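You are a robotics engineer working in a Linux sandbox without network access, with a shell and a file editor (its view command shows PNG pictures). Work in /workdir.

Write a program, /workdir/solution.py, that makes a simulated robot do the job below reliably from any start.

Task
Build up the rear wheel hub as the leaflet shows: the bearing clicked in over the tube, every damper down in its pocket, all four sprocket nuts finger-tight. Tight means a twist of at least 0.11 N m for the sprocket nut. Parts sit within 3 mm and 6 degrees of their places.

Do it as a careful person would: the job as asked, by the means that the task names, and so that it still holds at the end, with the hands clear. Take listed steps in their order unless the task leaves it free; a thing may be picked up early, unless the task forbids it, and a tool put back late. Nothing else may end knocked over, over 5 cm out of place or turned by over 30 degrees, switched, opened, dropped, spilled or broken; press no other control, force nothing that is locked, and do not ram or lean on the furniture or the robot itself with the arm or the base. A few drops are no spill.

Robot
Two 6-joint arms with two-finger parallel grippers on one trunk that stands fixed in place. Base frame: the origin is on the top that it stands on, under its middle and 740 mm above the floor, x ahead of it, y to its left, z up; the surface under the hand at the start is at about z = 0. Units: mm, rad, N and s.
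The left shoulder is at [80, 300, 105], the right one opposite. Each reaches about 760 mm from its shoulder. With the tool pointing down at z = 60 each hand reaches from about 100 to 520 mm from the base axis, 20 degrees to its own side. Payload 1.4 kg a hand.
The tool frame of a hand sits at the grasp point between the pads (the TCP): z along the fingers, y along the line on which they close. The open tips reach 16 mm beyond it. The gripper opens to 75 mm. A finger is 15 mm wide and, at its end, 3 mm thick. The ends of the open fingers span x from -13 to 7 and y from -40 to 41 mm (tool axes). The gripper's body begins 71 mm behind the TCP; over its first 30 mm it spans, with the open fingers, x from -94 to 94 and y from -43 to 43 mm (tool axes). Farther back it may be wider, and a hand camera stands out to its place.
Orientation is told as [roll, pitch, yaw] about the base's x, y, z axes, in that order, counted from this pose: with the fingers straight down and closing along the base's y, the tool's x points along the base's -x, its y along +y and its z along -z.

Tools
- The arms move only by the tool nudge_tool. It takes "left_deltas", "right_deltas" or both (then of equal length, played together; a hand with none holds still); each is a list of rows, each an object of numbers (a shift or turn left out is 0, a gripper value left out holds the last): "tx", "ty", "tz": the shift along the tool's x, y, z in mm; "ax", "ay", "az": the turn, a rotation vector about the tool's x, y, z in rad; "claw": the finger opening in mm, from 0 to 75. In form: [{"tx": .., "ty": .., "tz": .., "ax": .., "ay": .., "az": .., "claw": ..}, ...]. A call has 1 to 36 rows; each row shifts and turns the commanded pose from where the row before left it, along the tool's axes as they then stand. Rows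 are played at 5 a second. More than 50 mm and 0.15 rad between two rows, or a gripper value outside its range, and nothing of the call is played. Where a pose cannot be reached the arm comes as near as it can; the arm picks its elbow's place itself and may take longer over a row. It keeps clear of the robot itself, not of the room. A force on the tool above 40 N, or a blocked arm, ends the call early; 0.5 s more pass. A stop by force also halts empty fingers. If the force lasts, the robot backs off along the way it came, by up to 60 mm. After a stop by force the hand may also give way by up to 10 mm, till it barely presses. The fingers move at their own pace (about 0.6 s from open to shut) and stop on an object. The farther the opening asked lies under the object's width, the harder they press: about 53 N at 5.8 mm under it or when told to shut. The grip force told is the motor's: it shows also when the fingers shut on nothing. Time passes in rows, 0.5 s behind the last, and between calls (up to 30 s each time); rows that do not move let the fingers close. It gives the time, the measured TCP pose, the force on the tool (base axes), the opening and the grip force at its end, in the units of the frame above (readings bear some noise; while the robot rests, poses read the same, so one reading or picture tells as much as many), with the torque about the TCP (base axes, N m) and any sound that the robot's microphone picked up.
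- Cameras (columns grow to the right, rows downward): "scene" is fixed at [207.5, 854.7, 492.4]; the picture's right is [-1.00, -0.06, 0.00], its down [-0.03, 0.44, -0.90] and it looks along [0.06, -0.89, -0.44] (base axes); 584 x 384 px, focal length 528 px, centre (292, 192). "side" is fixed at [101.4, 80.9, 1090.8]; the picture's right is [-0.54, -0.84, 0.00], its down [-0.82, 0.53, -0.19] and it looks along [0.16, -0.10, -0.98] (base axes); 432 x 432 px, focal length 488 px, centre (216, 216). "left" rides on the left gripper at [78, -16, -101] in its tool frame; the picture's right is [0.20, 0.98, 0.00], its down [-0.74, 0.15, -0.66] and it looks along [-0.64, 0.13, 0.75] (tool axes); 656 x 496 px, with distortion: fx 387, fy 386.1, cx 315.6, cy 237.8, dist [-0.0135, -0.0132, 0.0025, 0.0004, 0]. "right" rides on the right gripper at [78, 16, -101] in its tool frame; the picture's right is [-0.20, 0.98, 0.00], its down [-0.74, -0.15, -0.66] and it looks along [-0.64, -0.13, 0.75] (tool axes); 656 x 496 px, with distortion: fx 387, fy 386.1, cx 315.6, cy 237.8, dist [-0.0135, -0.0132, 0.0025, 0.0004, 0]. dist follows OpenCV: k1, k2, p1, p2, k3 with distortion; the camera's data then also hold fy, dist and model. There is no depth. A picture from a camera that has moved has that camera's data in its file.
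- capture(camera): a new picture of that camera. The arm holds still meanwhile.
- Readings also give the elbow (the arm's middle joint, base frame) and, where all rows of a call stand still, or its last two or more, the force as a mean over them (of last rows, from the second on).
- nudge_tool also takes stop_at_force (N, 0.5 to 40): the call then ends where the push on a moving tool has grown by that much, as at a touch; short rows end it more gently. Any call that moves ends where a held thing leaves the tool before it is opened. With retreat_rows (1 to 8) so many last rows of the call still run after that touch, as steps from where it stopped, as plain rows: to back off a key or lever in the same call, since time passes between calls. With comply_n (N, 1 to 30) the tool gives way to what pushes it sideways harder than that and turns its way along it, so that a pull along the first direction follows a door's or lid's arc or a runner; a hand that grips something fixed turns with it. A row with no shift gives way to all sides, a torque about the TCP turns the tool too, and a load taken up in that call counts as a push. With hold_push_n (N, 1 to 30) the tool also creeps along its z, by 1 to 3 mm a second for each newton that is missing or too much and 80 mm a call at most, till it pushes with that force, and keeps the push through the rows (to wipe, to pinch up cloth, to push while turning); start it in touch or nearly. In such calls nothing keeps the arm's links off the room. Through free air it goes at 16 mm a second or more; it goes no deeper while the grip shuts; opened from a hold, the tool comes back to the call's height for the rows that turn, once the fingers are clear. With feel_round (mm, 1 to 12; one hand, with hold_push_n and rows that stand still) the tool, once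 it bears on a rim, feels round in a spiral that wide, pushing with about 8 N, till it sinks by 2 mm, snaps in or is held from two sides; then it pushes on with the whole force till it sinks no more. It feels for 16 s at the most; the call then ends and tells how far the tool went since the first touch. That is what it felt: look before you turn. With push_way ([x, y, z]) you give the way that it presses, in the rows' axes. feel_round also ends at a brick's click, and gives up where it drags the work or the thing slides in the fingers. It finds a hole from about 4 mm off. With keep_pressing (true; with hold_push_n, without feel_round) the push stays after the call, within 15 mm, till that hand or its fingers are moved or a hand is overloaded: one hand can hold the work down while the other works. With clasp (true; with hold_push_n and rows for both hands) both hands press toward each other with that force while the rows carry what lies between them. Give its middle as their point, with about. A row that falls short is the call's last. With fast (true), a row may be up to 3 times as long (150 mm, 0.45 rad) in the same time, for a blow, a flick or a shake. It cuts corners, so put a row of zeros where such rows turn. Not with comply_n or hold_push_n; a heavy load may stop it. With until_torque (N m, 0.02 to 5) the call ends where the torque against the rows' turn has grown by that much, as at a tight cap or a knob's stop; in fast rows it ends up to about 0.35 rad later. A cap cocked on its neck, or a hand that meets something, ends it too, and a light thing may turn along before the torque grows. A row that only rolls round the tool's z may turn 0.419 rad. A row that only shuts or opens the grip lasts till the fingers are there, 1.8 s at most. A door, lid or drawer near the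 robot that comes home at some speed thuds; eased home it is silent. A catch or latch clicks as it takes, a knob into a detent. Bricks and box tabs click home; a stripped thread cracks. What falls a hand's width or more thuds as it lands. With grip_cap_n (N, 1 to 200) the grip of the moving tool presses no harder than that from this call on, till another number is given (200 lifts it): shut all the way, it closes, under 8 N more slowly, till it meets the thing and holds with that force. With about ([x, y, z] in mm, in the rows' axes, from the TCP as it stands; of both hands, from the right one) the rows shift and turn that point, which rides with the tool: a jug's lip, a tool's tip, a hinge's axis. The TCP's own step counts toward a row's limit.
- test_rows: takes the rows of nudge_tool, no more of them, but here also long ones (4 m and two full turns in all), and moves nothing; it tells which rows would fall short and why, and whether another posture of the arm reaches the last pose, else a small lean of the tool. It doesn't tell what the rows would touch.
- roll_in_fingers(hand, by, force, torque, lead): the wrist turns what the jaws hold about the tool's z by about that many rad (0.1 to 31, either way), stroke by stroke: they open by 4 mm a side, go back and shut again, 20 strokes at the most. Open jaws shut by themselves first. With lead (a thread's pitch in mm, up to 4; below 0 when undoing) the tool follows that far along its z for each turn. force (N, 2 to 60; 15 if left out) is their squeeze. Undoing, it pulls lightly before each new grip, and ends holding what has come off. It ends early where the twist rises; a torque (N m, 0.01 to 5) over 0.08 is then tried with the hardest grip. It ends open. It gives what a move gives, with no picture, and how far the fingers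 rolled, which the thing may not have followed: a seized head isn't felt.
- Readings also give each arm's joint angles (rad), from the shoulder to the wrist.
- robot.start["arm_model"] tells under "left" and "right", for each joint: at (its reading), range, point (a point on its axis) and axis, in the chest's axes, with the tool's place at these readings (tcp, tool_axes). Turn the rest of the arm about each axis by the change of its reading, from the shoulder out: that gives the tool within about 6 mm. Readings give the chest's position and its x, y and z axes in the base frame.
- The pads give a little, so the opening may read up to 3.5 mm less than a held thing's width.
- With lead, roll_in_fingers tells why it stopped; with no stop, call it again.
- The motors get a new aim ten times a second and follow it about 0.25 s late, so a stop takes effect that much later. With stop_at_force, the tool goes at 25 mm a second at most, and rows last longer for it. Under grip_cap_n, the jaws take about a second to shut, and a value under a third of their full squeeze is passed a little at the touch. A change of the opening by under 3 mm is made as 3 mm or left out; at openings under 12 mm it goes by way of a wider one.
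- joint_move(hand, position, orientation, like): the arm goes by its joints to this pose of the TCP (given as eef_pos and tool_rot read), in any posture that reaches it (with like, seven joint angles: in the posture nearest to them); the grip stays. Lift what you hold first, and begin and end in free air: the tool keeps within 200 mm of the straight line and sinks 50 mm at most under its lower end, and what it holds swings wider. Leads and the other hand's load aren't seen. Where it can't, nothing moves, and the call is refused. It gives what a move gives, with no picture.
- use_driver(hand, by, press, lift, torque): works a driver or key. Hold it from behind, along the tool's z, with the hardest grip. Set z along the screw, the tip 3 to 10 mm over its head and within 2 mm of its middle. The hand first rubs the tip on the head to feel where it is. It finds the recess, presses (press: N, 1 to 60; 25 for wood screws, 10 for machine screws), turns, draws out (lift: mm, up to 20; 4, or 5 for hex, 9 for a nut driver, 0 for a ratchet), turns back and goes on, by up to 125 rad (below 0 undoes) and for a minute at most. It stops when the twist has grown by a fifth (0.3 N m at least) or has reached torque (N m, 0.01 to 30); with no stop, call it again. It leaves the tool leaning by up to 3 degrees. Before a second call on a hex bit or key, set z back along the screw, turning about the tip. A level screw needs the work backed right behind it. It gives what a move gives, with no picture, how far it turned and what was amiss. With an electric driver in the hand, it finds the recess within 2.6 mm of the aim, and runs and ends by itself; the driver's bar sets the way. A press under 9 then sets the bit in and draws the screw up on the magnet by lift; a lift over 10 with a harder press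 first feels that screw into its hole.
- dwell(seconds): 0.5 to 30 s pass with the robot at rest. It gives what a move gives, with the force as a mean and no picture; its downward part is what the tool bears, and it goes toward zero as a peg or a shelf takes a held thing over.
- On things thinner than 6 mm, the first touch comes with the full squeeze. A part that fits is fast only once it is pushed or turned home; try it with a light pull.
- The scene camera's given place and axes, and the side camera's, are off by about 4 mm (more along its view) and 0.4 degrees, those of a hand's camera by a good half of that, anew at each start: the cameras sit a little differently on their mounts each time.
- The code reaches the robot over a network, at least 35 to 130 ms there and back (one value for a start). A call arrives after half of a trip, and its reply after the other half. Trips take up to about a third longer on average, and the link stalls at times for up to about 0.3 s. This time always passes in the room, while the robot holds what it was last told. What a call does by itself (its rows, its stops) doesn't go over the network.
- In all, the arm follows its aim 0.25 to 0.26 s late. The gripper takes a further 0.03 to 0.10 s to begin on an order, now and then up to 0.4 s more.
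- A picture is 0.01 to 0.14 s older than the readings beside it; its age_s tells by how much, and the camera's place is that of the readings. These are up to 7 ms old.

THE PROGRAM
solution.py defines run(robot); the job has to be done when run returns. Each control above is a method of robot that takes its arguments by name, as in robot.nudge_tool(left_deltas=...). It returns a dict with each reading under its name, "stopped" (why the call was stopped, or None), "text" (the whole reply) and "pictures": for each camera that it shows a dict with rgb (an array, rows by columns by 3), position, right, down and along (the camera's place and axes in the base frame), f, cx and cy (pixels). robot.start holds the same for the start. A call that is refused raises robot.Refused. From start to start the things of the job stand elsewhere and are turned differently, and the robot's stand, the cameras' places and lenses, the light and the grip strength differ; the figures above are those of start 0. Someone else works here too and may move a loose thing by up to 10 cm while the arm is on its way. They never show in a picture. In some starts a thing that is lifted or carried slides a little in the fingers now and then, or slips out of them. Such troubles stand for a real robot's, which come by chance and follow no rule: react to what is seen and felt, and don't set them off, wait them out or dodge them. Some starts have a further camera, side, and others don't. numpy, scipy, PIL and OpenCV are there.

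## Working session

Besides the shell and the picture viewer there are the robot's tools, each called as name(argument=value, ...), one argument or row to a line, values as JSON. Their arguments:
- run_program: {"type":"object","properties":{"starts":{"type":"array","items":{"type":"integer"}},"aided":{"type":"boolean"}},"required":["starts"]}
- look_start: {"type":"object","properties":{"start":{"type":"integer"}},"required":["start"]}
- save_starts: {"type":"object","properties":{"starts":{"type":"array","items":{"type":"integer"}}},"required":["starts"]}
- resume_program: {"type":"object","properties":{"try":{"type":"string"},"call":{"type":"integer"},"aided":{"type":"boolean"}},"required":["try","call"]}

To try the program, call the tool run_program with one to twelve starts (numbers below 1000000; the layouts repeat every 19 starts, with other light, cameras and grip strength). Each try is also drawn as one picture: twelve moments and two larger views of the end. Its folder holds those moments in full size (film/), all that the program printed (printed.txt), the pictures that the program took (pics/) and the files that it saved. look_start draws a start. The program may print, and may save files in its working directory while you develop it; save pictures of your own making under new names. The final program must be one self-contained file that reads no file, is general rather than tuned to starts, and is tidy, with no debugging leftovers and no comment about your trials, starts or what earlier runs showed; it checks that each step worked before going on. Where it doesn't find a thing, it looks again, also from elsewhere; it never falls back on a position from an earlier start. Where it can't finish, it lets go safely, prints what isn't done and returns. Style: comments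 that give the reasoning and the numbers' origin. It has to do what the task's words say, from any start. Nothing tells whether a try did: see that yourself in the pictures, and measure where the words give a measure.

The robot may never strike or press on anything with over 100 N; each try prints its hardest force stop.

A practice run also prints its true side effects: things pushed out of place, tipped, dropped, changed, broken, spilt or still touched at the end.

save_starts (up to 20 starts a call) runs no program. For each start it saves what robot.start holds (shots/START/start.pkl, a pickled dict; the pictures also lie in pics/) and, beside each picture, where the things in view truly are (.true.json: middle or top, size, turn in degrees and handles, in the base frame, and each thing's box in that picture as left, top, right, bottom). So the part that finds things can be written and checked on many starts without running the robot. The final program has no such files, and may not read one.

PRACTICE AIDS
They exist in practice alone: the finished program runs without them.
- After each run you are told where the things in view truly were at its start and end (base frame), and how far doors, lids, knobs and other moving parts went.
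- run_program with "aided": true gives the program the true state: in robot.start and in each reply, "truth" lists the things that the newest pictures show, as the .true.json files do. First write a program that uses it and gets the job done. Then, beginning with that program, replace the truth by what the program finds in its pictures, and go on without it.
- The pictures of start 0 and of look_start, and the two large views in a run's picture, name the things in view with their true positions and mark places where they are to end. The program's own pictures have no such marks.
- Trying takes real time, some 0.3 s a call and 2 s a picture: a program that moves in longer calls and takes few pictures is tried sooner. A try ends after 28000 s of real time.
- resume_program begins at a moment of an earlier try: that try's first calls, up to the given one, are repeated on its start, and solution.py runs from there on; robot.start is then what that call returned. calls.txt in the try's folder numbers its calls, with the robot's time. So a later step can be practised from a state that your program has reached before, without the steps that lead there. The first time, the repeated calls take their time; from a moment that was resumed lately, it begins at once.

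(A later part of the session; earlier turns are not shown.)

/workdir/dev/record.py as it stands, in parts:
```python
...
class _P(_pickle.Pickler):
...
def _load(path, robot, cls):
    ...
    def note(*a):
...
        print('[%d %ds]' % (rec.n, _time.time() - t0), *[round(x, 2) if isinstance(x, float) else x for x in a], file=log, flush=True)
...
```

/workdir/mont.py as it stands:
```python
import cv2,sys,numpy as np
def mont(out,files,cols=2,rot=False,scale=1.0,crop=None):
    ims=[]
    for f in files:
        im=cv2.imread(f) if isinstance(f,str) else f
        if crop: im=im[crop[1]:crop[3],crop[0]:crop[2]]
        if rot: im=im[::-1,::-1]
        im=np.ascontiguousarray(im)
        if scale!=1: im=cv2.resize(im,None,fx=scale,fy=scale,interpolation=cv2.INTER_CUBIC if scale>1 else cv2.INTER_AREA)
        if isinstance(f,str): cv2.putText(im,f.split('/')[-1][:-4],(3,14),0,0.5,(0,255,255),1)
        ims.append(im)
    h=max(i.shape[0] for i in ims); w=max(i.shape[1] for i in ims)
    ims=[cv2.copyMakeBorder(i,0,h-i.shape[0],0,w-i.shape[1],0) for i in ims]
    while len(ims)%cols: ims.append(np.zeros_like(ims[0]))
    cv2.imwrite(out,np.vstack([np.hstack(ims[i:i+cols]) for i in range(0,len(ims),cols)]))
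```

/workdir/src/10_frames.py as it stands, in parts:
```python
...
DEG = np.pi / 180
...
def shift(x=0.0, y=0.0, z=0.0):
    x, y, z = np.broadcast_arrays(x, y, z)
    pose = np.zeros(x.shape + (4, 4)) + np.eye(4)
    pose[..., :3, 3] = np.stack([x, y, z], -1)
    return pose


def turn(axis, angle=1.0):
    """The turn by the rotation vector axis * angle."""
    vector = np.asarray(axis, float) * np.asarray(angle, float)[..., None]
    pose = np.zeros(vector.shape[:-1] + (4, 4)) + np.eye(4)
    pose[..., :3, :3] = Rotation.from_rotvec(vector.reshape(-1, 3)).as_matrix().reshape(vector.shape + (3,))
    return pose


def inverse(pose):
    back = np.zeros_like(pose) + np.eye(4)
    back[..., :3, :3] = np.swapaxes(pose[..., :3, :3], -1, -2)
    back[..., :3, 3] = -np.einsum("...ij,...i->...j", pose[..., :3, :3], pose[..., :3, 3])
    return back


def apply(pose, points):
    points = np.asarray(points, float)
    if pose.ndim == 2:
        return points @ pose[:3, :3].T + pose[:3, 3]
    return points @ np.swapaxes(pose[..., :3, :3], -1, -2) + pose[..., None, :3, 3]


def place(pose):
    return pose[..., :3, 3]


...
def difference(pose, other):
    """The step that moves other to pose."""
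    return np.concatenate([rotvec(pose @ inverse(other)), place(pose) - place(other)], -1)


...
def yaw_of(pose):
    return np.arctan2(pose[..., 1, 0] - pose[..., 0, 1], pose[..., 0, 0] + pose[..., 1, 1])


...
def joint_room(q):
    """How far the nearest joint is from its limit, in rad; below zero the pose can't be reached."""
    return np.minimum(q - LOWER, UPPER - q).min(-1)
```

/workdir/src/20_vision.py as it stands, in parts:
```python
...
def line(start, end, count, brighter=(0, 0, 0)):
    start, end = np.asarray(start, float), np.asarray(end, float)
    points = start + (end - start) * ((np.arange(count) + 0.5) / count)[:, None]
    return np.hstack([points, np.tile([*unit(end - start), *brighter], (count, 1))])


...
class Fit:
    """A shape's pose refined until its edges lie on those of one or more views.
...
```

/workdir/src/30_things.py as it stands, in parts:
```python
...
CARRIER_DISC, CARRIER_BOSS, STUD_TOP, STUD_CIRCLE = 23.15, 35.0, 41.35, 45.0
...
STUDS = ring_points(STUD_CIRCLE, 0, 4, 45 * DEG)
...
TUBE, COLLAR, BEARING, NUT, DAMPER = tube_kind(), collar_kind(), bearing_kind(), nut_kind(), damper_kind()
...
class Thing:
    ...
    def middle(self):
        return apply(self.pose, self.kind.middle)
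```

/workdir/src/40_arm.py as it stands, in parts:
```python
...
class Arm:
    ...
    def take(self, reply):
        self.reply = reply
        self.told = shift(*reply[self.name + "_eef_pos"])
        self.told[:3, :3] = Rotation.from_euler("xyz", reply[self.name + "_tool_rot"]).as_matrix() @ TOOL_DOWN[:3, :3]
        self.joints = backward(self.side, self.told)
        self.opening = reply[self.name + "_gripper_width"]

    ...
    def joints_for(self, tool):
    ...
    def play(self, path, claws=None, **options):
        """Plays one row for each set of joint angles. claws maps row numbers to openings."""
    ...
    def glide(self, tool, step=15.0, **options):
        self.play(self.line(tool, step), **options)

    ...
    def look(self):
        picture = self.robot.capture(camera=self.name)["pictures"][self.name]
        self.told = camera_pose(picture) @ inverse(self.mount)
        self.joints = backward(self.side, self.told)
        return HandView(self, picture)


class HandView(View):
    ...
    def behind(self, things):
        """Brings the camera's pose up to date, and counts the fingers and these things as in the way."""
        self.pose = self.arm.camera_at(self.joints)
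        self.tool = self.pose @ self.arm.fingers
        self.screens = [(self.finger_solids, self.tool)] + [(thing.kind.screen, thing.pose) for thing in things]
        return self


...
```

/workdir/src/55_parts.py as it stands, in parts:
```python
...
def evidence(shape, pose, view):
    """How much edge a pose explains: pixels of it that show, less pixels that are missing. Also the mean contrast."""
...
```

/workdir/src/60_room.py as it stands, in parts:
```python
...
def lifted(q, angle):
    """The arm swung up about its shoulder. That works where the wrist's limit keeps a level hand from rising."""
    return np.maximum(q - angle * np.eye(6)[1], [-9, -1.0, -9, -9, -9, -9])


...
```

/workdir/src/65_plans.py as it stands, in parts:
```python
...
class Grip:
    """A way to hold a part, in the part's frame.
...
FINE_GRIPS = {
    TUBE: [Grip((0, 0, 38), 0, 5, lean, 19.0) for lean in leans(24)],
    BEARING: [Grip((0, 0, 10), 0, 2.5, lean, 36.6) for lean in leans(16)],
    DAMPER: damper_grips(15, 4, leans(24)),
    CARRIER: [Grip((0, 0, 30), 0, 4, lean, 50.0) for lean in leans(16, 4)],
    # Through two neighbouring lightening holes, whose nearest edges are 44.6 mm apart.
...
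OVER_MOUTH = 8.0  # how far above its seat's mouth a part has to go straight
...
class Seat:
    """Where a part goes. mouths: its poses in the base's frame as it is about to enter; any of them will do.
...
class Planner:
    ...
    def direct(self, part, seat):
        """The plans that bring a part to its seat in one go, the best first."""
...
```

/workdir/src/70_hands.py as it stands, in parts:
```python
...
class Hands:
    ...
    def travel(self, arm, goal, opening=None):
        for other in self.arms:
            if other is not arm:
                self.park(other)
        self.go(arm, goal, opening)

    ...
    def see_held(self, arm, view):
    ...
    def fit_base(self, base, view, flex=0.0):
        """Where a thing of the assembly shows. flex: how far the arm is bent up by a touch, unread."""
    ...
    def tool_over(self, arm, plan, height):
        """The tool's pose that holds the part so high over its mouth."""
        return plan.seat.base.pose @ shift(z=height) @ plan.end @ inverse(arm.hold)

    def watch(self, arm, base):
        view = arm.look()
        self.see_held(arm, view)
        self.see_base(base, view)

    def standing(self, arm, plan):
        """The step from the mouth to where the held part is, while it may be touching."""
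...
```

```bash
cd /workdir && cat dev/record.py dev/e3.py lib.py build.py last.sh ov.py t6.py tr.py
```

```text
# ---- development only: records every call and reply
import pickle as _pickle, sys as _sys, time as _time, traceback as _traceback, io as _io, os as _os
_run = run
class _Recorder:
    def __init__(s, robot):
        s.robot, s.Refused, s.start = robot, robot.Refused, robot.start
        s.file = open('calls.pkl', 'wb'); s.n = 0; s.dump('start', {}, robot.start)
    def dump(s, name, kw, r):
        if isinstance(r, dict) and r.get('pictures'):
            r = dict(r, pictures={k: dict(p, rgb=cv2.imencode('.png', p['rgb'])[1]) for k, p in r['pictures'].items() if k in ('left', 'right')})
        _pickle.dump((name, kw, r), s.file); s.file.flush()
    def __getattr__(s, name):
        def call(**kw):
            s.n += 1
            try: r = getattr(s.robot, name)(**kw)
            except s.Refused as e:
                s.dump(name, kw, 'REFUSED ' + str(e)); raise
            s.dump(name, kw, r)
            extra = [l for l in r['text'].split('\n') if l and not l.startswith(('left_', 'right_', 'chest', 'time_s', 'every row', 'left joints', 'right joints'))]
            if extra and name != 'capture': note('    >', name, ' / '.join(extra)[:400])
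            return r
        return call
class _P(_pickle.Pickler):
    def persistent_id(s, o):
        if isinstance(o, Kind): return ('kind', o.name)
        if type(o).__name__ in ('_Recorder', 'Replay'): return ('robot', 0)
        if isinstance(o, type) and globals().get(o.__name__) is o and o.__module__ == Kind.__module__: return ('class', o.__name__)
        if isinstance(o, HandView):
            return ('view', o.arm.name, o.joints, o.finger_solids, dict(o.picture, rgb=cv2.imencode('.png', o.picture['rgb'])[1].tobytes()), id(o))
def _save(job, name):
    with open(name + '.ck', 'wb') as f: _P(f).dump((_rec.n, job.__dict__))
    note('checkpoint', name)
def _load(path, robot, cls):
    views = {}
    class U(_pickle.Unpickler):
        def persistent_load(s, p):
            if p[0] == 'kind': return globals()[p[1].upper()]
            if p[0] == 'robot': return robot
            if p[0] == 'class': return globals()[p[1]]
            if p[5] not in views:
                v = HandView.__new__(HandView); pic = dict(p[4], rgb=cv2.imdecode(np.frombuffer(p[4]['rgb'], np.uint8), 1))
                View.__init__(v, pic, None); v.arm, v.joints, v.finger_solids, v.picture = p[1], p[2], p[3], pic; views[p[5]] = v
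            return views[p[5]]
    n, d = U(open(path, 'rb')).load(); job = cls.__new__(cls); job.__dict__.update(d)
    if robot is not None: robot.n = n
    for v in views.values(): v.arm = [a for a in job.arms if a.name == v.arm][0]; v.behind([])
    return job
_shots = {}
def _view(view, thing):
    sc = 2; key = _rec.n
    im = _shots.get(key)
    if im is None: _shots.clear(); im = _shots[key] = cv2.resize(view.rgb[:, :, ::-1], None, fx=sc, fy=sc, interpolation=cv2.INTER_CUBIC)
    E = carried(thing.pose, view.edges_of(thing.kind.shape, thing.pose))
    for u in (view.pixels(E[:, :3]) + .5) * sc - .5 if len(E) else []:
        cv2.circle(im, (int(u[0] * 16), int(u[1] * 16)), 14, (0, 255, 0) if thing.kind in FEET else (0, 0, 255), -1, cv2.LINE_AA, 4)
    cv2.imwrite('o%04d.jpg' % key, im[:780][::-1, ::-1], [cv2.IMWRITE_JPEG_QUALITY, 88])
def run(robot):
    global note, _rec
    _rec = rec = _Recorder(robot); log = open('log.txt', 'w'); t0 = _time.time()
    np.set_printoptions(suppress=True, linewidth=250, precision=2, legacy='1.25')
    def note(*a):
        if str(a[0]) == 'view': return _view(*a[1:])
        if str(a[0]) == 'save': return _save(*a[1:])
        print('[%d %ds]' % (rec.n, _time.time() - t0), *[round(x, 2) if isinstance(x, float) else x for x in a], file=log, flush=True)
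    try: _run(rec)
    except Exception:
        note(_traceback.format_exc()); print(_traceback.format_exc()[-120:])
    note('end')
def rnd(z): return shift(z=z) @ turn(Z, np.arange(24) * 15 * DEG)
def four(z): return shift(z=z) @ turn(Z, np.arange(4) * 90 * DEG)
def run(robot):
    H = _load('/workdir/runs/020_start2/carrier_taken.ck', robot, Hands)
    of = lambda k: [t for t in H.room.things if t.kind is k and t not in H.assembly]
    arm = H.arms[1]; part = H.carrier; seat = Seat(H.hub, four(68), 14, 15, 3)
    q = arm.joints_for(H.hub.pose @ seat.mouths @ inverse(arm.hold))
    plan = Plan(0, arm, None, None, seat.mouths[(joint_room(q) - .03 * abs(q[:, 5])).argmax()], seat)
    H.enter(arm, plan); H.let_go(arm, 58); H.withdraw(arm, plan)
    part.pose = H.hub.pose @ shift(z=-15) @ plan.end; part.level = MAT_TOP + 53; H.assembly.append(part)
    v = arm.look(); H.see_base(part, v); note('save', H, 'carrier_in')
    part = H.sprocket; seat = Seat(H.carrier, four(STUD_TOP), 16, 18.2, 1.5)
    plan = H.planner.direct(part, seat)[0]; arm = plan.arm
    note('PLAN', part.kind.name, arm.name, plan.grip.lean / DEG, plan.cost, plan.grip.tool)
    H.take(part, plan); H.see_held(arm, arm.look()); note('save', H, 'sprocket_taken')
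    H.enter(arm, plan); H.let_go(arm, 54); H.withdraw(arm, plan)
    part.pose = H.carrier.pose @ shift(z=-18.2) @ plan.end; part.level = H.carrier.level + CARRIER_DISC; H.assembly.append(part)
    v = arm.look(); H.see_base(part, v); note('save', H, 'sprocket_in')
# dev: loads all src parts into this namespace
import glob,pickle,json,time
for _f in sorted(glob.glob('/workdir/src/[1-9]*.py')): exec(compile(open(_f).read(),_f,'exec'))
np.set_printoptions(suppress=True,linewidth=200,precision=2)
from mont import mont
def tool_of(p,R):
    T=shift(*p); T[:3,:3]=R; return T
def dots(v,edges,sc=2,col=(0,255,0),im=None,gm=1):
    if im is None: im=cv2.resize((255*(v.rgb[:,:,::-1]/255)**gm).astype(np.uint8),None,fx=sc,fy=sc,interpolation=cv2.INTER_CUBIC)
    if len(edges):
      for u in (v.pixels(edges[:,:3])+.5)*sc-.5:
        if abs(u).max()<5000: cv2.circle(im,(int(round(u[0]*16)),int(round(u[1]*16))),12,col,-1,cv2.LINE_AA,4)
    return im
def overlay(v,shape,pose,sc=2,col=(0,255,0),im=None,gm=1): return dots(v,carried(pose,v.edges_of(shape,pose)),sc,col,im,gm)
def around(v,im,p,sc,half):
    u=(v.pixels(np.array(p,float))*sc).astype(int); h=int(half*sc); b=cv2.copyMakeBorder(im,3000,3000,3000,3000,0) if (u<h).any() or u[0]+h>im.shape[1] or u[1]+h>im.shape[0] else None
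    if b is not None: u=np.clip(u,-2000,3000)+3000; im=b
    return im[u[1]-h:u[1]+h,u[0]-h:u[0]+h].copy()
def shape_ba(make,g0,items,spread,reaches,gsd):
    """items: list of [views, pose, expected]; refines shared shape parameters g and poses"""
    g=np.array(g0,float); P6=np.diag(np.array(spread,float)**-2.)
    for reach in reaches:
        H=np.diag(np.array(gsd,float)**-2.); b=H@(g-g0); keep=[]; shares=[]
        for it in items:
            views,pose,exp=it[:3]; A=P6.copy(); bx=P6@difference(pose,exp); B=np.zeros((6,len(g)))
            for v in views:
                full=make(g,v); eye=apply(inverse(pose),place(v.pose)); E=v.edges_of(full,pose)
                if len(E)<3: continue
                d=np.linalg.norm(E[:,None,:3]-full.edges[None,:,:3],axis=2) if len(full.inner)==0 else np.linalg.norm(E[:,None,:3]-np.vstack([full.edges,full.inner])[None,:,:3],axis=2)
                idx=d.argmin(1); ok=d.min(1)<1e-6; E=E[ok]; idx=idx[ok]
                px,n,found=v.match(carried(pose,E),reach); f=Fit.__new__(Fit); f.pose=pose
                e,J=f.linearised(v,E[found,:3],px[found],n[found]); w=1/(1+(e/max(.5,reach/4))**2); shares.append(np.exp(-e**2).sum()/len(E))
                Jg=[]
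                for j in range(len(g)):
                    s2=make(g+np.eye(len(g))[j]*.01,v); Jg.append((f.linearised(v,np.vstack([s2.edges,s2.inner])[idx][found,:3],px[found],n[found])[0]-e)/.01)
                Jg=np.array(Jg).T; A+=J.T@(J*w[:,None]); bx+=J.T@(w*e); B+=J.T@(Jg*w[:,None]); H+=Jg.T@(Jg*w[:,None]); b+=Jg.T@(w*e)
            Ai=np.linalg.inv(A); H-=B.T@Ai@B; b-=B.T@Ai@bx; keep.append((Ai,B,bx))
        dg=-np.linalg.solve(H,b); g=g+dg
        for it,(Ai,B,bx) in zip(items,keep): it[1]=moved(it[1],-Ai@(bx+B@dg))
    print('share',np.mean(shares).round(2),np.min(shares).round(2),g)
    return g
def load_calls(folder):
    out=[]; f=open(f'/workdir/runs/{folder}/calls.pkl','rb')
    while True:
        try: n,kw,r=pickle.load(f)
        except EOFError: return out
        if isinstance(r,dict) and r.get('pictures'):
            for p in r['pictures'].values(): p['rgb']=cv2.imdecode(p['rgb'],1)
        out.append((n,kw,r))
class EndOfReplay(BaseException): pass
class Replay:
    """plays back a recorded run; strict=False ignores differing arguments"""
    class Refused(Exception): pass
    def __init__(s,folder,strict=False):
        s.calls=load_calls(folder); s.start=s.calls[0][2]; s.n=0; s.strict=strict
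    def __getattr__(s,name):
        def call(**kw):
            if s.n+1>=len(s.calls) or s.calls[s.n+1][0]!=name: raise EndOfReplay(s.n)
            s.n+=1; r=s.calls[s.n][2]
            if isinstance(r,str): raise s.Refused(r)
            return r
        return call
def survey_views(folder):
    R=Replay(folder); arms={k:Arm(R,k) for k in ('left','right')}; views=[]; truth={}
    for n,kw,r in R.calls:
        for t in (r.get('truth') or []) if isinstance(r,dict) else []: truth[(t['name'],tuple(t['centre']))]=t
        if n=='capture':
            a=arms[kw['camera']]; R.calls[R.n+1:R.n+1]=[]; p=r['pictures'][a.name]
            a.joints=backward(a.side,camera_pose(p)@inverse(a.mount)); views.append(HandView(a,p))
    return R,list(arms.values()),views,list(truth.values())
def note(*a): print(*a)
NAMES={'black rubber damper':'damper','sprocket nut':'nut','long distance tube':'tube','sprocket carrier':'carrier','gold sprocket':'sprocket','short black axle collar':'collar','orange wheel bearing':'bearing','rear wheel hub':'hub','hub parts board':'board'}
def calibrated(s):
    R,arms,views,truth=survey_views(f'007_start{s}')
    A,P=pickle.load(open(f'/workdir/runs/007_start{s}/cal.pkl','rb'))
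    for a,(e,f) in zip(arms,A): a.errors,a.fingers=e,f
    L={k:Thing(k,P[k.name]) for k in (BOARD,HUB,CARRIER,SPROCKET)}
    b=[t for t in truth if 'board' in t['name']][0]['centre']; W=L[BOARD].pose@shift(-b[0],-b[1],0)
    T=[(NAMES[t['name']],apply(W,t['centre']),t) for t in truth if NAMES.get(t['name']) in ('damper','nut','tube','collar','bearing')]
    for v in views: v.behind([L[HUB],L[CARRIER],L[SPROCKET]])
    return arms,views,L,T,W
def bench_for(s):
    """room with the parts found in a recorded survey (cached)"""
    import os
    arms,views,L,T,W=calibrated(s); board=L[BOARD]; room=Room()
    room.things+=[board,L[HUB],L[CARRIER],L[SPROCKET],find_leaflet(views,board)]
    f=f'/workdir/runs/007_start{s}/parts.pkl'
    if not os.path.exists(f):
        F=find_parts(views,board,L[HUB].pose,room.besides(board),[TUBE,BEARING,COLLAR]+[DAMPER,NUT]*4)
        pickle.dump([(p.kind.name,p.pose) for p in F],open(f,'wb'))
    K={k.name:k for k in RESTS}; parts=[Thing(K[n],p) for n,p in pickle.load(open(f,'rb'))]
    room.things+=parts
    return arms,room,L,parts
_note=note
def run(robot): pass
exec(open('/workdir/dev/record.py').read())
def ck(path,cls=None): return _load('/workdir/runs/'+path+'.ck',None,cls or globals().get('Job',Hands))
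import glob,sys,re
parts=[open(f).read().rstrip('\n') for f in sorted(glob.glob('/workdir/src/[0-9]*.py'))]
s='\n\n\n'.join(parts)+'\n'
if 'final' in sys.argv:
    s=re.sub(r'(?m)^ *note\(.*\)\n','',s)
else:
    for f in sys.argv[1:]: s+='\n\n'+open(f).read()
    s+=open('/workdir/dev/record.py').read()
open('/workdir/solution.py','w').write(s)
compile(s,'solution.py','exec')
d=$(ls -d /workdir/runs/0*_start* | grep -v pkl | tail -1); echo $d; cut -c1-${1:-230} $d/log.txt
import sys,glob
from mont import mont
d=sys.argv[1]; d=glob.glob(f'/workdir/runs/{d}*')[0]; fs=[f'{d}/o{int(n):04d}.jpg' for n in sys.argv[2:]]
mont('/workdir/v/a.png',fs,cols=2 if len(fs)<5 else 3,crop=(330,150,1030,780),scale=1.0 if len(fs)<5 else 0.75)
from lib import *
import sys
def note(*a): pass
import lib; lib.note=note
def show(p,part): 
    T=part.pose@p.symmetry@p.grip.tool
    return '%s lean %d cost %.1f pick-tilt %d'%(p.arm.name,round(p.grip.lean/DEG),p.cost,180-tilt_of(T)/DEG)+('' if p.seat else ' -> %s tilt %d'%(apply(p.end,part.kind.middle).round(),tilt_of(p.end)/DEG))
for s in sys.argv[1:]:
    arms,room,L,parts=bench_for(s); P=Planner(room,arms); hub,car,spr=L[HUB],L[CARRIER],L[SPROCKET]
    print('==',s,int(s)%19,place(hub.pose).round())
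    rnd=lambda z:shift(z=z)@turn(Z,np.arange(24)*15*DEG); four=lambda z:shift(z=z)@turn(Z,np.arange(4)*90*DEG)
    def go(part,seat,home):
        t=time.time(); d=P.direct(part,seat); out=show(d[0],part) if d else '-'
        if not d or d[0].cost>6:
            if part.kind in RESTS: r=P.relayed(part,seat,L[BOARD]); out+=' | relay '+(show(r[0],part) if r else 'NONE')
        print('  ',part.kind.name,part.middle.round(),int(tilt_of(part.pose)/DEG),out,'%.0fs'%(time.time()-t)); part.pose=home
    of=lambda k:[p for p in parts if p.kind is k]
    for p in of(TUBE): go(p,Seat(hub,rnd(SEAT_FLOOR),16,44),hub.pose@shift(z=12))
    for p in of(BEARING): go(p,Seat(hub,rnd(BOSS_TOP+4),3,9.7),hub.pose@shift(z=56))
    for k,p in enumerate(of(DAMPER)): go(p,Seat(hub,four(70)[k:],6,22),hub.pose@four(48)[k])
    go(car,Seat(hub,four(70),14,15),hub.pose@shift(z=55))
    go(spr,Seat(car,four(STUD_TOP),16,18),car.pose@shift(z=23.15))
    for k,p in enumerate(of(NUT)): go(p,Seat(car,shift(*STUDS[k]+[0,0,STUD_TOP])@rnd(0),12,12),car.pose@shift(*STUDS[k]+[0,0,29]))
    for p in of(COLLAR): go(p,Seat(car,rnd(35.2),9,12),car.pose@shift(z=25))
import json,glob,numpy as np
def truth(s):
    out={}
    for f in glob.glob(f'/workdir/shots/{s}/pics/*.true.json'):
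        for t in json.load(open(f))['things']:
            out[(t['name'],tuple(t['centre']))]=t
    return sorted(out.values(),key=lambda t:t['name'])
if __name__=='__main__':
  for s in range(19):
    print('---',s)
    short={'black rubber damper':'D','sprocket nut':'N','long distance tube':'TUBE','sprocket carrier':'CAR','gold sprocket':'SPR','short black axle collar':'COL','orange wheel bearing':'BRG','rear wheel hub':'HUB','hub parts board':'BOARD'}
    l=[]
    for t in truth(s):
        if t['name'] in short:
            l.append('%s(%d,%d,%d y%d%s)'%(short[t['name']],*t['centre'],t.get('yaw',0),' t%d'%t['tilt'] if t.get('tilt') else ''))
        elif 'shirt' not in t['name']: l.append(str(t))
    print(' '.join(l))
```

```bash
cd /workdir && ls v | head -50; cut -c1-220 runs/021_start2/log.txt | tail -60; python3 tr.py | sed -n 5,6p
```

```text
a.png
b.png
o1.txt
o2.txt
scene_a.png
scene_b.png
side_a.png
side_b.png
[288 8s]   held carrier 0.72 105 [389.26   0.74] [ 0.1   0.16 -0.07  0.13 -0.09 -0.08]
[288 8s]   base hub 0.77 16 [0.01 0.   0.   1.79 1.28 0.24]
[290 11s]   held carrier 0.73 106 [372.09   0.73] [-0.05  0.04 -0.12 -0.02  0.09  0.08]
[290 11s]   base hub 0.82 19 [ 0.01 -0.01 -0.01 -0.03  0.52  0.19]
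[292 16s]   held carrier 0.73 105 [364.76   0.72] [-0.01 -0.05  0.14 -0.04 -0.    0.03]
[292 16s]   base hub 0.87 13 [ 0.03  0.02  0.   -0.16 -1.08 -0.14]
[292 16s]    stands [-0.49  0.04 -0.32  0.78  0.75 -4.51] lag [-1.88 -2.29  1.18] [2.6, -3.0, 0.3]
[294 24s]   held carrier 0.74 107 [368.34   0.72] [ 0.03  0.04 -0.05  0.03 -0.01 -0.05]
[294 24s]   base hub 0.74 15 [ 0.03  0.   -0.    0.15 -0.79  0.21]
[294 24s]    stands [ -0.34   0.19  -0.28  -0.17   1.31 -13.69] lag [-2.46 -1.54  0.3 ] [1.6, -2.6, 0.7]
[298 30s]   base carrier 0.78 121 [-0.19  0.08 -0.35 -0.3   0.27  1.28]
[298 31s] checkpoint carrier_in
[298 31s] PLAN sprocket left -4.0 2.62 [[ 0.71  0.71 -0.05 24.89]
 [ 0.71 -0.71 -0.05 24.89]
 [-0.07  0.   -1.   16.45]
 [ 0.    0.    0.    1.  ]]
[301 38s]   see sprocket 0.95 147.37 [-0.    0.   -0.   -0.76 -0.79 -0.85]
[305 48s]   took sprocket 48.1 59.5 [-0.    0.   -0.   -0.04 -0.09  0.25] [-0.    0.    0.   -0.51 -0.09  0.48]
[306 52s]   lifted 47.4 [ 0.    0.01 -0.   -0.89  0.96 -1.97]
[307 54s]   held sprocket 0.28 27 [-7.52  0.39] [-0.48  1.06  0.28  0.48 -0.43  0.97]
[307 55s] checkpoint sprocket_taken
[310 65s]   held sprocket 0.35 34 [26.5   0.44] [ 0.35  2.12 -0.74  3.96 -0.23  0.59]
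[310 65s]   base carrier 0.69 36 [-0.02 -0.    0.06  1.97 -0.44  0.42]
[312 69s]   held sprocket 0.41 40 [29.71  0.45] [-0.16  0.9   0.08 -1.06 -0.02  0.44]
[312 70s]   base carrier 0.73 29 [ 0.   -0.01 -0.    0.1  -0.74  0.16]
[314 78s]   held sprocket 0.86 84 [239.28   0.78] [ 0.32  0.44  0.58 -3.03  0.78  1.57]
[314 78s]   base carrier 0.81 29 [-0.05 -0.11  0.   -0.09  1.25 -0.52]
[314 78s]    stands [-0.19  0.54 -0.63  2.44 -2.69  1.68] lag [-3.04 -0.06  7.94] [0.6, -3.3, 15.6]
[317 91s]   held sprocket 0.89 87 [246.51   0.79] [-0.04  0.3   0.07 -0.31  0.12  0.72]
[317 91s]   base carrier 0.79 31 [-0.11  0.17 -0.   -1.19  1.72  0.48]
[317 91s]    stands [-0.17  0.15 -0.68  2.56 -1.78  0.36] lag [-2.33 -0.48  8.03] [2.0, -2.5, 18.0]
[320 103s]   held sprocket 0.89 87 [251.3   0.8] [-0.04 -0.39  0.01 -0.16  0.   -0.  ]
[320 103s]   base carrier 0.78 32 [-0.24 -0.17 -0.   -1.66  2.1   0.69]
[320 103s]    stands [-0.31  0.11 -0.69  1.74 -0.89  0.28] lag [-1.95 -0.42  8.09] [2.2, -1.8, 16.3]
[322 117s]   held sprocket 0.91 89 [244.57   0.79] [-0.01  0.23  0.03 -0.   -0.    0.15]
[322 117s]   base carrier 0.79 33 [-0.31 -0.27  0.   -1.91  1.74  0.56]
[322 117s]    stands [ 0.07  0.56 -1.06  1.44 -1.04 -0.09] lag [-2.37 -0.75  7.9 ] [1.3, -1.2, 14.7]
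[325 126s]   held sprocket 0.88 86 [276.25   0.84] [-0.05 -0.07 -0.02 -0.01  0.01  0.  ]
[325 126s]   base carrier 0.77 69 [-0.17 -0.28 -0.32 -2.68  0.82  2.43]
[325 126s]    stands [ 0.41  0.98 -0.37  0.07  0.54 -7.79] lag [-3.36 -1.34  2.52] [-0.8, 1.8, -1.8]
[327 132s]   held sprocket 0.69 67 [193.86   0.71] [ 0.07  0.02  0.08  0.1  -0.03 -0.1 ]
[327 132s]   base carrier 0.81 74 [-0.21 -0.22 -0.27 -2.46  1.19  2.72]
[327 132s]    stands [  0.37   0.92  -0.47  -0.02   0.53 -17.51] lag [-3.14 -1.01  2.95] [0.5, -0.8, -0.7]
[331 139s]   base sprocket 0.7 111 [-0.15 -0.08 -0.54 -2.08  0.93  1.65]
[331 140s] checkpoint sprocket_in
[331 140s] end
--- 2
D(431,-15,22 y162) D(448,-117,22 y-152) D(445,-228,22 y149) D(307,-295,22 y-122) SPR(392,332,29 y-90) {'name': 'hub leaflet', 'centre': [628.0, 82.0, 133.0], 'size': [420.0, 193.0, 265.0], 'yaw': -90.0, 'tilt': 0, 'foot_top_z': [0.0, 265.0], 'box': [-32, 216, 275, 508]} BOARD(350,60,13 y-90) TUBE(158,65,22 y-9) BRG(127,-122,6 y-49) HUB(315,60,49 y-90) COL(223,-241,24 y-22) CAR(280,220,33 y-90) N(323,-109,19 y165) N(422,146,19 y130) N(119,-3,7 y-15) N(299,-231,19 y25)
```

View /workdir/start0/pics/000_scene.png

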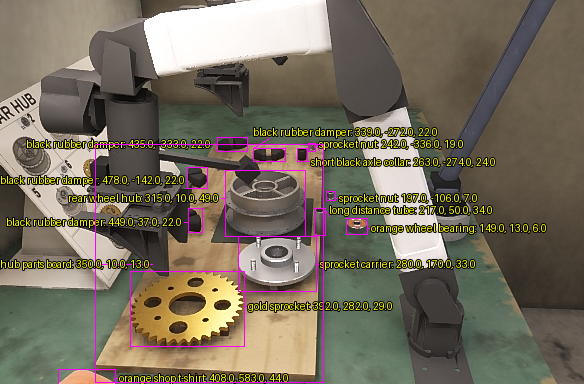

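```bash
cd /workdir && cat > dev/e4.py <<'EOF'
def rnd(z): return shift(z=z) @ turn(Z, np.arange(24) * 15 * DEG)
def four(z): return shift(z=z) @ turn(Z, np.arange(4) * 90 * DEG)
FINE_GRIPS[NUT] = [Grip((0, 0, 8.5), 0, 4, 0, 12.8)]
def run(robot):
    H = _load('/workdir/runs/021_start2/sprocket_in.ck', robot, Hands)
    of = lambda k: [t for t in H.room.things if t.kind is k and t not in H.assembly]
    H.carrier.level += 1; H.sprocket.level += 1
    note([(t.kind.name, t.middle.round(1)) for t in H.room.things])
    best = []
    for part in of(NUT):
        for k in range(4):
            seat = Seat(H.sprocket, shift(*STUDS[k] + [0, 0, STUD_TOP - CARRIER_DISC]) @ rnd(0), 6, 12, 20)
            plans = H.planner.direct(part, seat)
            if plans:
                note(part.middle.round(), k, apply(H.sprocket.pose, STUDS[k]).round(), plans[0].arm.name, plans[0].cost)
                best.append((plans[0].cost, len(best), part, plans[0]))
    _, _, part, plan = min(best); arm = plan.arm; seat = plan.seat
    H.take(part, plan); H.see_held(arm, arm.look())
    H.travel(arm, lifted(arm.joints_for(H.tool_over(arm, plan, OVER_MOUTH)), 0.05))
    H.watch(arm, seat.base)
    arm.play(np.vstack([arm.line(H.tool_over(arm, plan, OVER_MOUTH))[-1:], arm.joints_for(H.tool_over(arm, plan, 3.0))]))
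    H.watch(arm, seat.base)
    H.plan = plan; note('save', H, 'nut_over')
    aim = shift(*difference(arm.wanted, arm.tool)[3:5]) @ H.tool_over(arm, plan, 0)
    for attempt in range(3):
        heights = np.r_[[4.0] if attempt else [], 2.5, 2.5, np.linspace(0.5, -5, 4)]
        arm.play(arm.joints_for(shift(z=heights) @ aim))
        step = H.standing(arm, plan)
        note('save', H, 'nut_on%d' % attempt)
        if np.linalg.norm(step[3:5]) < 0.6: break
        arm.glide(shift(z=2.5) @ aim, 5.0)
        aim = shift(*-0.8 * step[3:5]) @ aim
EOF
python3 build.py dev/e4.py
```

```text
(no output)
```

resume_program(
  try="021_start2",
  call=331,
)

```text
start 2: the program ran to its end; ended at 376 s after 17 calls; force stops 0; side effects: rh nut is still touched; picture: runs/022_start2/film.png
truly, at the start (base frame, mm): long distance tube middle [158.0, 65.0, 22.0], turned -9.0 degrees; black rubber damper middle [431.0, -15.0, 22.0], turned 162.0 degrees; black rubber damper middle [448.0, -117.0, 22.0], turned -152.0 degrees; black rubber damper middle [445.0, -228.0, 22.0], turned 149.0 degrees; black rubber damper middle [307.0, -295.0, 22.0], turned -122.0 degrees; sprocket carrier middle [280.0, 220.0, 33.0], turned -90.0 degrees; gold sprocket middle [392.0, 332.0, 29.0], turned -90.0 degrees; short black axle collar middle [223.0, -241.0, 24.0], turned -22.0 degrees; orange wheel bearing middle [127.0, -122.0, 6.0], turned -49.0 degrees; sprocket nut middle [323.0, -109.0, 19.0], turned 165.0 degrees; sprocket nut middle [422.0, 146.0, 19.0], turned 130.0 degrees; sprocket nut middle [119.0, -3.0, 7.0], turned -15.0 degrees; sprocket nut middle [299.0, -231.0, 19.0], turned 25.0 degrees; rear wheel hub middle [315.0, 60.0, 49.0],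 turned -90.0 degrees; hub parts board middle [350.0, 60.0, 13.0], turned -90.0 degrees; hub leaflet middle [628.0, 82.0, 133.0], turned -90.0 degrees
truly, at the end (base frame, mm): black rubber damper middle [276.0, 61.0, 72.0], turned 179.0 degrees; black rubber damper middle [316.0, 99.0, 72.0], turned 91.0 degrees; black rubber damper middle [316.0, 21.0, 72.0], turned -89.0 degrees; black rubber damper middle [355.0, 60.0, 72.0], turned 0.0 degrees; sprocket carrier middle [316.0, 62.0, 89.0], turned 180.0 degrees; gold sprocket middle [316.0, 62.0, 94.0], turned 179.0 degrees; short black axle collar middle [223.0, -241.0, 24.0], turned -22.0 degrees; orange wheel bearing middle [315.0, 60.0, 76.0], turned 149.0 degrees; sprocket nut middle [323.0, -109.0, 19.0], turned 165.0 degrees; sprocket nut middle [422.0, 146.0, 19.0], turned 130.0 degrees; sprocket nut middle [284.0, 95.0, 116.0], turned -74.0 degrees; sprocket nut middle [299.0, -231.0, 19.0], turned 25.0 degrees; rear wheel hub middle [315.0, 60.0, 49.0], turned -90.0 degrees; hub parts board middle [350.0, 60.0, 13.0], turned -90.0 degrees; hub leaflet middle [628.0, 82.0, 133.0], turned -90.0 degrees
```

```bash
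cd /workdir && ./last.sh 200 | tail -42; ls runs/022_start2 | tr '\n' ' '
```

```text
/workdir/runs/022_start2
[331 0s] [('stand', array([ 29.,   0., 350.])), ('hub', array([317.2,  64.1,  50.7])), ('carrier', array([317.2,  64.2,  89.3])), ('sprocket', array([317.2,  64.2,  94.8])), ('board', array([351.1,  6
[331 0s] [ 325. -106.   19.] 1 [285.  33.  92.] right 3.81
[331 0s] [ 301. -228.   18.] 1 [285.  33.  92.] right 3.77
[331 0s] [423. 150.  18.] 0 [286.  96.  92.] left 2.87
[331 0s] [423. 150.  18.] 1 [285.  33.  92.] left 3.02
[331 0s] [423. 150.  18.] 2 [349.  32.  92.] left 3.52
[331 0s] [423. 150.  18.] 3 [349.  96.  92.] left 3.04
[331 0s] [120.  -1.   8.] 0 [286.  96.  92.] left 2.63
[331 0s] [120.  -1.   8.] 1 [285.  33.  92.] left 2.78
[331 0s] [120.  -1.   8.] 2 [349.  32.  92.] left 3.28
[331 0s] [120.  -1.   8.] 3 [349.  96.  92.] left 2.8
[334 6s]   see nut 62 0.75 True [-0.    0.    0.01  0.97 -0.16  0.07] z 1.28
[339 12s]   took nut 13.7 60.0 [-0.    0.    0.   -0.44 -0.6   0.21] [-0.    0.    0.   -0.11 -0.49 -0.02]
[340 16s]   lifted 13.7 [-0.    0.    0.   -0.09 -0.57 -0.76]
[341 17s]   held nut 0.76 39 [46.91  0.68] [ 0.14 -1.15  0.64 -0.71  0.26 -0.2 ]
[344 26s]   held nut 0.64 31 [29.34  0.59] [-0.29  0.75  0.49  0.21 -0.03  0.02]
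[344 26s]   base sprocket 0.65 89 [-0.05  0.   -0.09 -0.86  0.95  0.8 ]
[346 30s]   held nut 0.56 27 [22.64  0.54] [-0.13 -0.32 -0.16 -0.1   0.04 -0.01]
[346 30s]   base sprocket 0.69 92 [-0.07  0.03  0.32  0.77  0.66  1.13]
[346 31s] checkpoint nut_over
[348 37s]   held nut 0.68 33 [43.21  0.68] [-0.18  0.74  0.04  0.16  0.04 -0.06]
[348 37s]   base sprocket 0.7 88 [-0.16  0.08 -0.04  0.14  0.27  0.86]
[348 37s]    stands [ 0.55 -0.9  -0.02 -0.23  0.48 -1.6 ] lag [-1.09  0.22  3.02] [1.6, -2.3, 5.6]
[348 38s] checkpoint nut_on0
[348 38s] end
calls.pkl calls.txt film film.png log.txt nut_on0.ck nut_over.ck o0341.jpg o0344.jpg o0346.jpg o0348.jpg pics printed.txt solution.py 
```

```bash
cd /workdir && python3 ov.py 022 341 344 346 348
```

```text
(no output)
```

View /workdir/v/a.png

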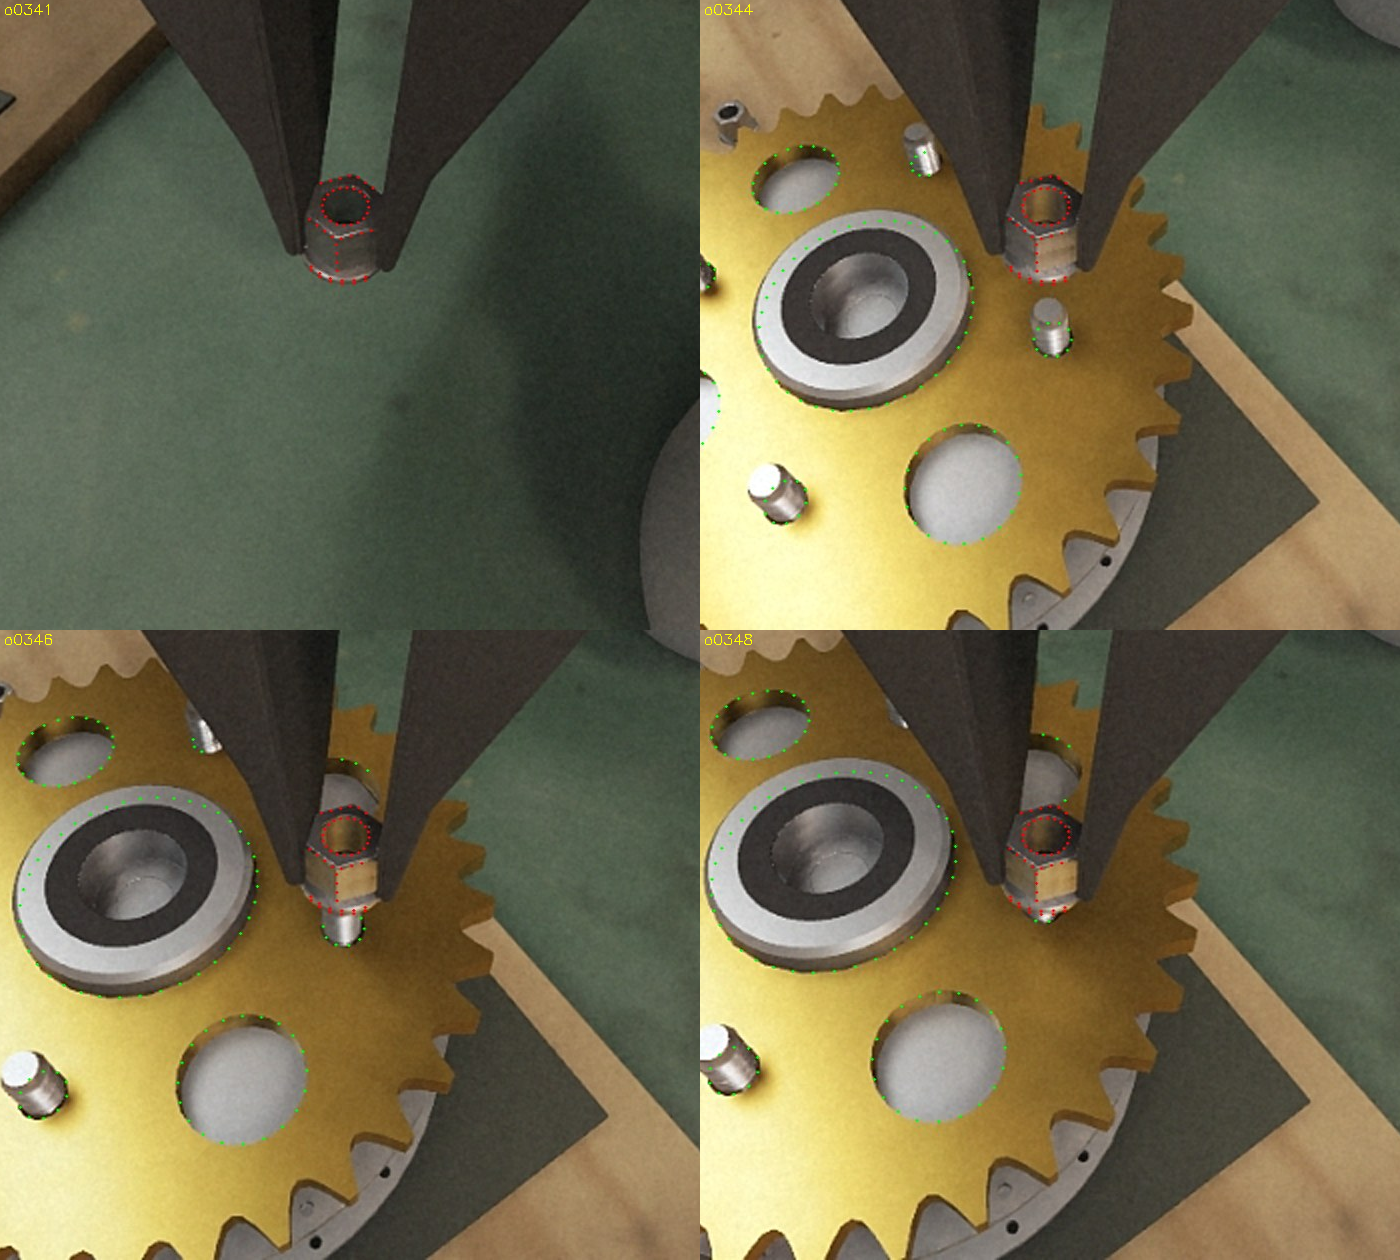

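```bash
cd /workdir && cat > dev/e5.py <<'EOF'
def run(robot):
    H = _load('/workdir/runs/022_start2/nut_on0.ck', robot, Hands)
    plan = H.plan; arm = plan.arm; part = arm.held; seat = plan.seat
    def where():
        v = arm.look(); v.behind([])
        base = H.fit_base(seat.base, v).pose; mouth = base @ plan.end
        v.behind([])
        fits = [Fit(NUT.shape, mouth @ shift(z=-z) @ turn(Z, yaw * DEG), [v], [0.01, 0.01, 0.2, 0.5, 0.5, 1.5], (3, 2, 2)) for z in range(0, 13, 2) for yaw in (0, 15, 30, 45)]
        f = max(fits, key=lambda f: evidence(NUT.shape, f.pose, v)[0])
        note('view', v, Thing(NUT, f.pose))
        note('NUT', f.share, difference(f.pose, mouth) * [57, 57, 57, 1, 1, 1], 'tool', place(inverse(mouth) @ arm.tool), 'hub', place(base), yaw_of(base) / DEG, arm.joints[5], arm.opening)
    for k in range(3):
        r = robot.roll_in_fingers(hand=arm.name, by=12.0, lead=1.25, force=15, torque=0.15)
        arm.take(r); note(r['time_s'], r['text'])
        where()
EOF
python3 build.py dev/e5.py
```

```text
(no output)
```

resume_program(
  try="022_start2",
  call=348,
)

```text
start 2: the program ran to its end; ended at 394 s after 6 calls; force stops 0; side effects: none; picture: runs/023_start2/film.png
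truly, at the start (base frame, mm): long distance tube middle [158.0, 65.0, 22.0], turned -9.0 degrees; black rubber damper middle [431.0, -15.0, 22.0], turned 162.0 degrees; black rubber damper middle [448.0, -117.0, 22.0], turned -152.0 degrees; black rubber damper middle [445.0, -228.0, 22.0], turned 149.0 degrees; black rubber damper middle [307.0, -295.0, 22.0], turned -122.0 degrees; sprocket carrier middle [280.0, 220.0, 33.0], turned -90.0 degrees; gold sprocket middle [392.0, 332.0, 29.0], turned -90.0 degrees; short black axle collar middle [223.0, -241.0, 24.0], turned -22.0 degrees; orange wheel bearing middle [127.0, -122.0, 6.0], turned -49.0 degrees; sprocket nut middle [323.0, -109.0, 19.0], turned 165.0 degrees; sprocket nut middle [422.0, 146.0, 19.0], turned 130.0 degrees; sprocket nut middle [119.0, -3.0, 7.0], turned -15.0 degrees; sprocket nut middle [299.0, -231.0, 19.0], turned 25.0 degrees; rear wheel hub middle [315.0, 60.0, 49.0], turned -90.0 degrees; hub parts board middle [350.0, 60.0, 13.0], turned -90.0 degrees; hub leaflet middle [628.0, 82.0, 133.0], turned -90.0 degrees
truly, at the end (base frame, mm): sprocket carrier middle [316.0, 62.0, 89.0], turned 179.0 degrees; gold sprocket middle [316.0, 62.0, 94.0], turned 179.0 degrees; short black axle collar middle [223.0, -241.0, 24.0], turned -22.0 degrees; sprocket nut middle [323.0, -109.0, 19.0], turned 165.0 degrees; sprocket nut middle [422.0, 146.0, 19.0], turned 130.0 degrees; sprocket nut middle [296.0, 110.0, 105.0], turned -12.0 degrees; sprocket nut middle [299.0, -231.0, 19.0], turned 25.0 degrees; rear wheel hub middle [315.0, 60.0, 49.0], turned -90.0 degrees; hub parts board middle [350.0, 60.0, 13.0], turned -90.0 degrees; hub leaflet middle [628.0, 82.0, 133.0], turned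 -90.0 degrees
```

```bash
cd /workdir && ./last.sh 400 | grep -v "^right\|^chest\|elbow"; ls runs/023_start2 | tr '\n' ' '
```

```text
/workdir/runs/023_start2
[349 23s]     > roll_in_fingers fingers rolled: 0.0 / strokes: 0 / stopped: the grip shut on nothing
[349 23s] 388.8 time_s: 388.8
left_eef_pos: [282.7, 97.5, 123.2]
left_tool_rot: [0.012, -0.035, -2.723]
left_contact_force: [-1.8, 1.6, -0.6]
left_mean force: [-0.41, 0.87, 4.41]
left_ft_torque: [-0.01, 0.01, 0.03]
left_gripper_width: 0.0
left_gripper_force: 0.0
left_joint angles: [0.859, 0.051, 0.0, 1.775, 1.314, 1.534, -1.864]
fingers rolled: 0.0
strokes: 0
stopped: the grip shut on nothing
[350 25s]   base sprocket 0.62 87 [-0.09  0.02 -0.31 -0.77 -0.1   1.19]
[350 25s] NUT 0.29 [-0.01  0.03 17.72  0.27 -0.32 -3.9 ] tool [-1.85  1.38 17.3 ] hub [316.31  65.74  92.34] 89.26 -1.86 0.0
[351 28s]     > roll_in_fingers fingers rolled: 0.0 / strokes: 0 / stopped: the jaws are shut, and hold nothing
[351 28s] 391.3 time_s: 391.3
left_eef_pos: [282.7, 97.5, 123.3]
left_tool_rot: [0.012, -0.035, -2.723]
left_contact_force: [-0.7, 1.4, -0.6]
left_mean force: [-1.26, 1.44, -0.82]
left_ft_torque: [0.03, -0.03, -0.02]
left_gripper_width: 0.0
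left_gripper_force: 0.1
left_joint angles: [0.859, 0.051, 0.0, 1.773, 1.314, 1.534, -1.864]
fingers rolled: 0.0
strokes: 0
stopped: the jaws are shut, and hold nothing
[352 30s]   base sprocket 0.56 78 [-0.08  0.03 -0.33 -0.77 -0.33  0.84]
[352 31s] NUT 0.31 [ 0.06 -0.01 17.46 -0.16 -0.15 -4.81] tool [-1.99  1.2  17.65] hub [316.31  65.5   91.99] 89.24 -1.86 0.0
[353 34s]     > roll_in_fingers fingers rolled: 0.0 / strokes: 0 / stopped: the jaws are shut, and hold nothing
[353 34s] 394.1 time_s: 394.1
left_eef_pos: [282.7, 97.4, 123.3]
left_tool_rot: [0.012, -0.035, -2.723]
left_contact_force: [-1.3, -0.3, -0.4]
left_mean force: [-0.95, 1.1, -0.37]
left_ft_torque: [0.02, 0.0, 0.03]
left_gripper_width: 0.0
left_gripper_force: 0.0
left_joint angles: [0.859, 0.051, 0.0, 1.773, 1.314, 1.534, -1.864]
fingers rolled: 0.0
strokes: 0
stopped: the jaws are shut, and hold nothing
[354 35s]   base sprocket 0.58 81 [-0.06  0.04 -0.38 -0.83 -0.21  0.98]
[354 36s] NUT 0.31 [-0.02 -0.02 15.29 -0.08 -0.02 -3.53] tool [-1.84  1.4  17.49] hub [316.25  65.62  92.13] 89.18 -1.86 0.0
[354 36s] end
calls.pkl calls.txt film film.png log.txt o0350.jpg o0352.jpg o0354.jpg pics printed.txt solution.py 
```

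```bash
cd /workdir && cat > dev/e5.py <<'EOF'
def run(robot):
    H = _load('/workdir/runs/022_start2/nut_on0.ck', robot, Hands)
    plan = H.plan; arm = plan.arm; part = arm.held; seat = plan.seat
    def spin(angle, down=0):
        axis = place(arm.wanted @ arm.hold)
        n = int(abs(angle) / 0.135) + 1; f = np.arange(1, n + 1) / n
        path = arm.joints_for(shift(z=-down * f) @ shift(*axis) @ turn(Z, -angle * f) @ shift(*-axis) @ arm.wanted)
        note('spin', angle, joint_room(path).min(), path[-1])
        arm.play(path)
        H.standing(arm, plan); note('      torque', arm.reply[arm.name + '_ft_torque'], arm.opening)
    note(arm.goal)
    spin(-0.8); spin(-0.8)
    for k in range(4): spin(0.8, 0.2)
    H.plan = plan; note('save', H, 'nut_turned')
    arm.glide(shift(z=8) @ arm.wanted, 2.0)
    H.standing(arm, plan)
EOF
python3 build.py dev/e5.py
```

```text
(no output)
```

resume_program(
  try="022_start2",
  call=348,
)

```text
start 2: the program ran to its end; ended at 386 s after 9 calls; force stops 0; side effects: rh nut is still touched; picture: runs/024_start2/film.png
truly, at the start (base frame, mm): long distance tube middle [158.0, 65.0, 22.0], turned -9.0 degrees; black rubber damper middle [431.0, -15.0, 22.0], turned 162.0 degrees; black rubber damper middle [448.0, -117.0, 22.0], turned -152.0 degrees; black rubber damper middle [445.0, -228.0, 22.0], turned 149.0 degrees; black rubber damper middle [307.0, -295.0, 22.0], turned -122.0 degrees; sprocket carrier middle [280.0, 220.0, 33.0], turned -90.0 degrees; gold sprocket middle [392.0, 332.0, 29.0], turned -90.0 degrees; short black axle collar middle [223.0, -241.0, 24.0], turned -22.0 degrees; orange wheel bearing middle [127.0, -122.0, 6.0], turned -49.0 degrees; sprocket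 nut middle [323.0, -109.0, 19.0], turned 165.0 degrees; sprocket nut middle [422.0, 146.0, 19.0], turned 130.0 degrees; sprocket nut middle [119.0, -3.0, 7.0], turned -15.0 degrees; sprocket nut middle [299.0, -231.0, 19.0], turned 25.0 degrees; rear wheel hub middle [315.0, 60.0, 49.0], turned -90.0 degrees; hub parts board middle [350.0, 60.0, 13.0], turned -90.0 degrees; hub leaflet middle [628.0, 82.0, 133.0], turned -90.0 degrees
truly, at the end (base frame, mm): sprocket carrier middle [316.0, 62.0, 89.0], turned 180.0 degrees; gold sprocket middle [316.0, 62.0, 94.0], turned 179.0 degrees; short black axle collar middle [223.0, -241.0, 24.0], turned -22.0 degrees; sprocket nut middle [323.0, -109.0, 19.0], turned 165.0 degrees; sprocket nut middle [422.0, 146.0, 19.0], turned 130.0 degrees; sprocket nut middle [287.0, 93.0, 116.0], turned -108.0 degrees; sprocket nut middle [299.0, -231.0, 19.0], turned 25.0 degrees; rear wheel hub middle [315.0, 60.0, 49.0], turned -90.0 degrees; hub parts board middle [350.0, 60.0, 13.0], turned -90.0 degrees; hub leaflet middle [628.0, 82.0, 133.0], turned -90.0 degrees
d(self.reply["stopped"] or "the %s hand can't get there" % self.name)
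<run_path>.Blocked: the left hand can't get there
```

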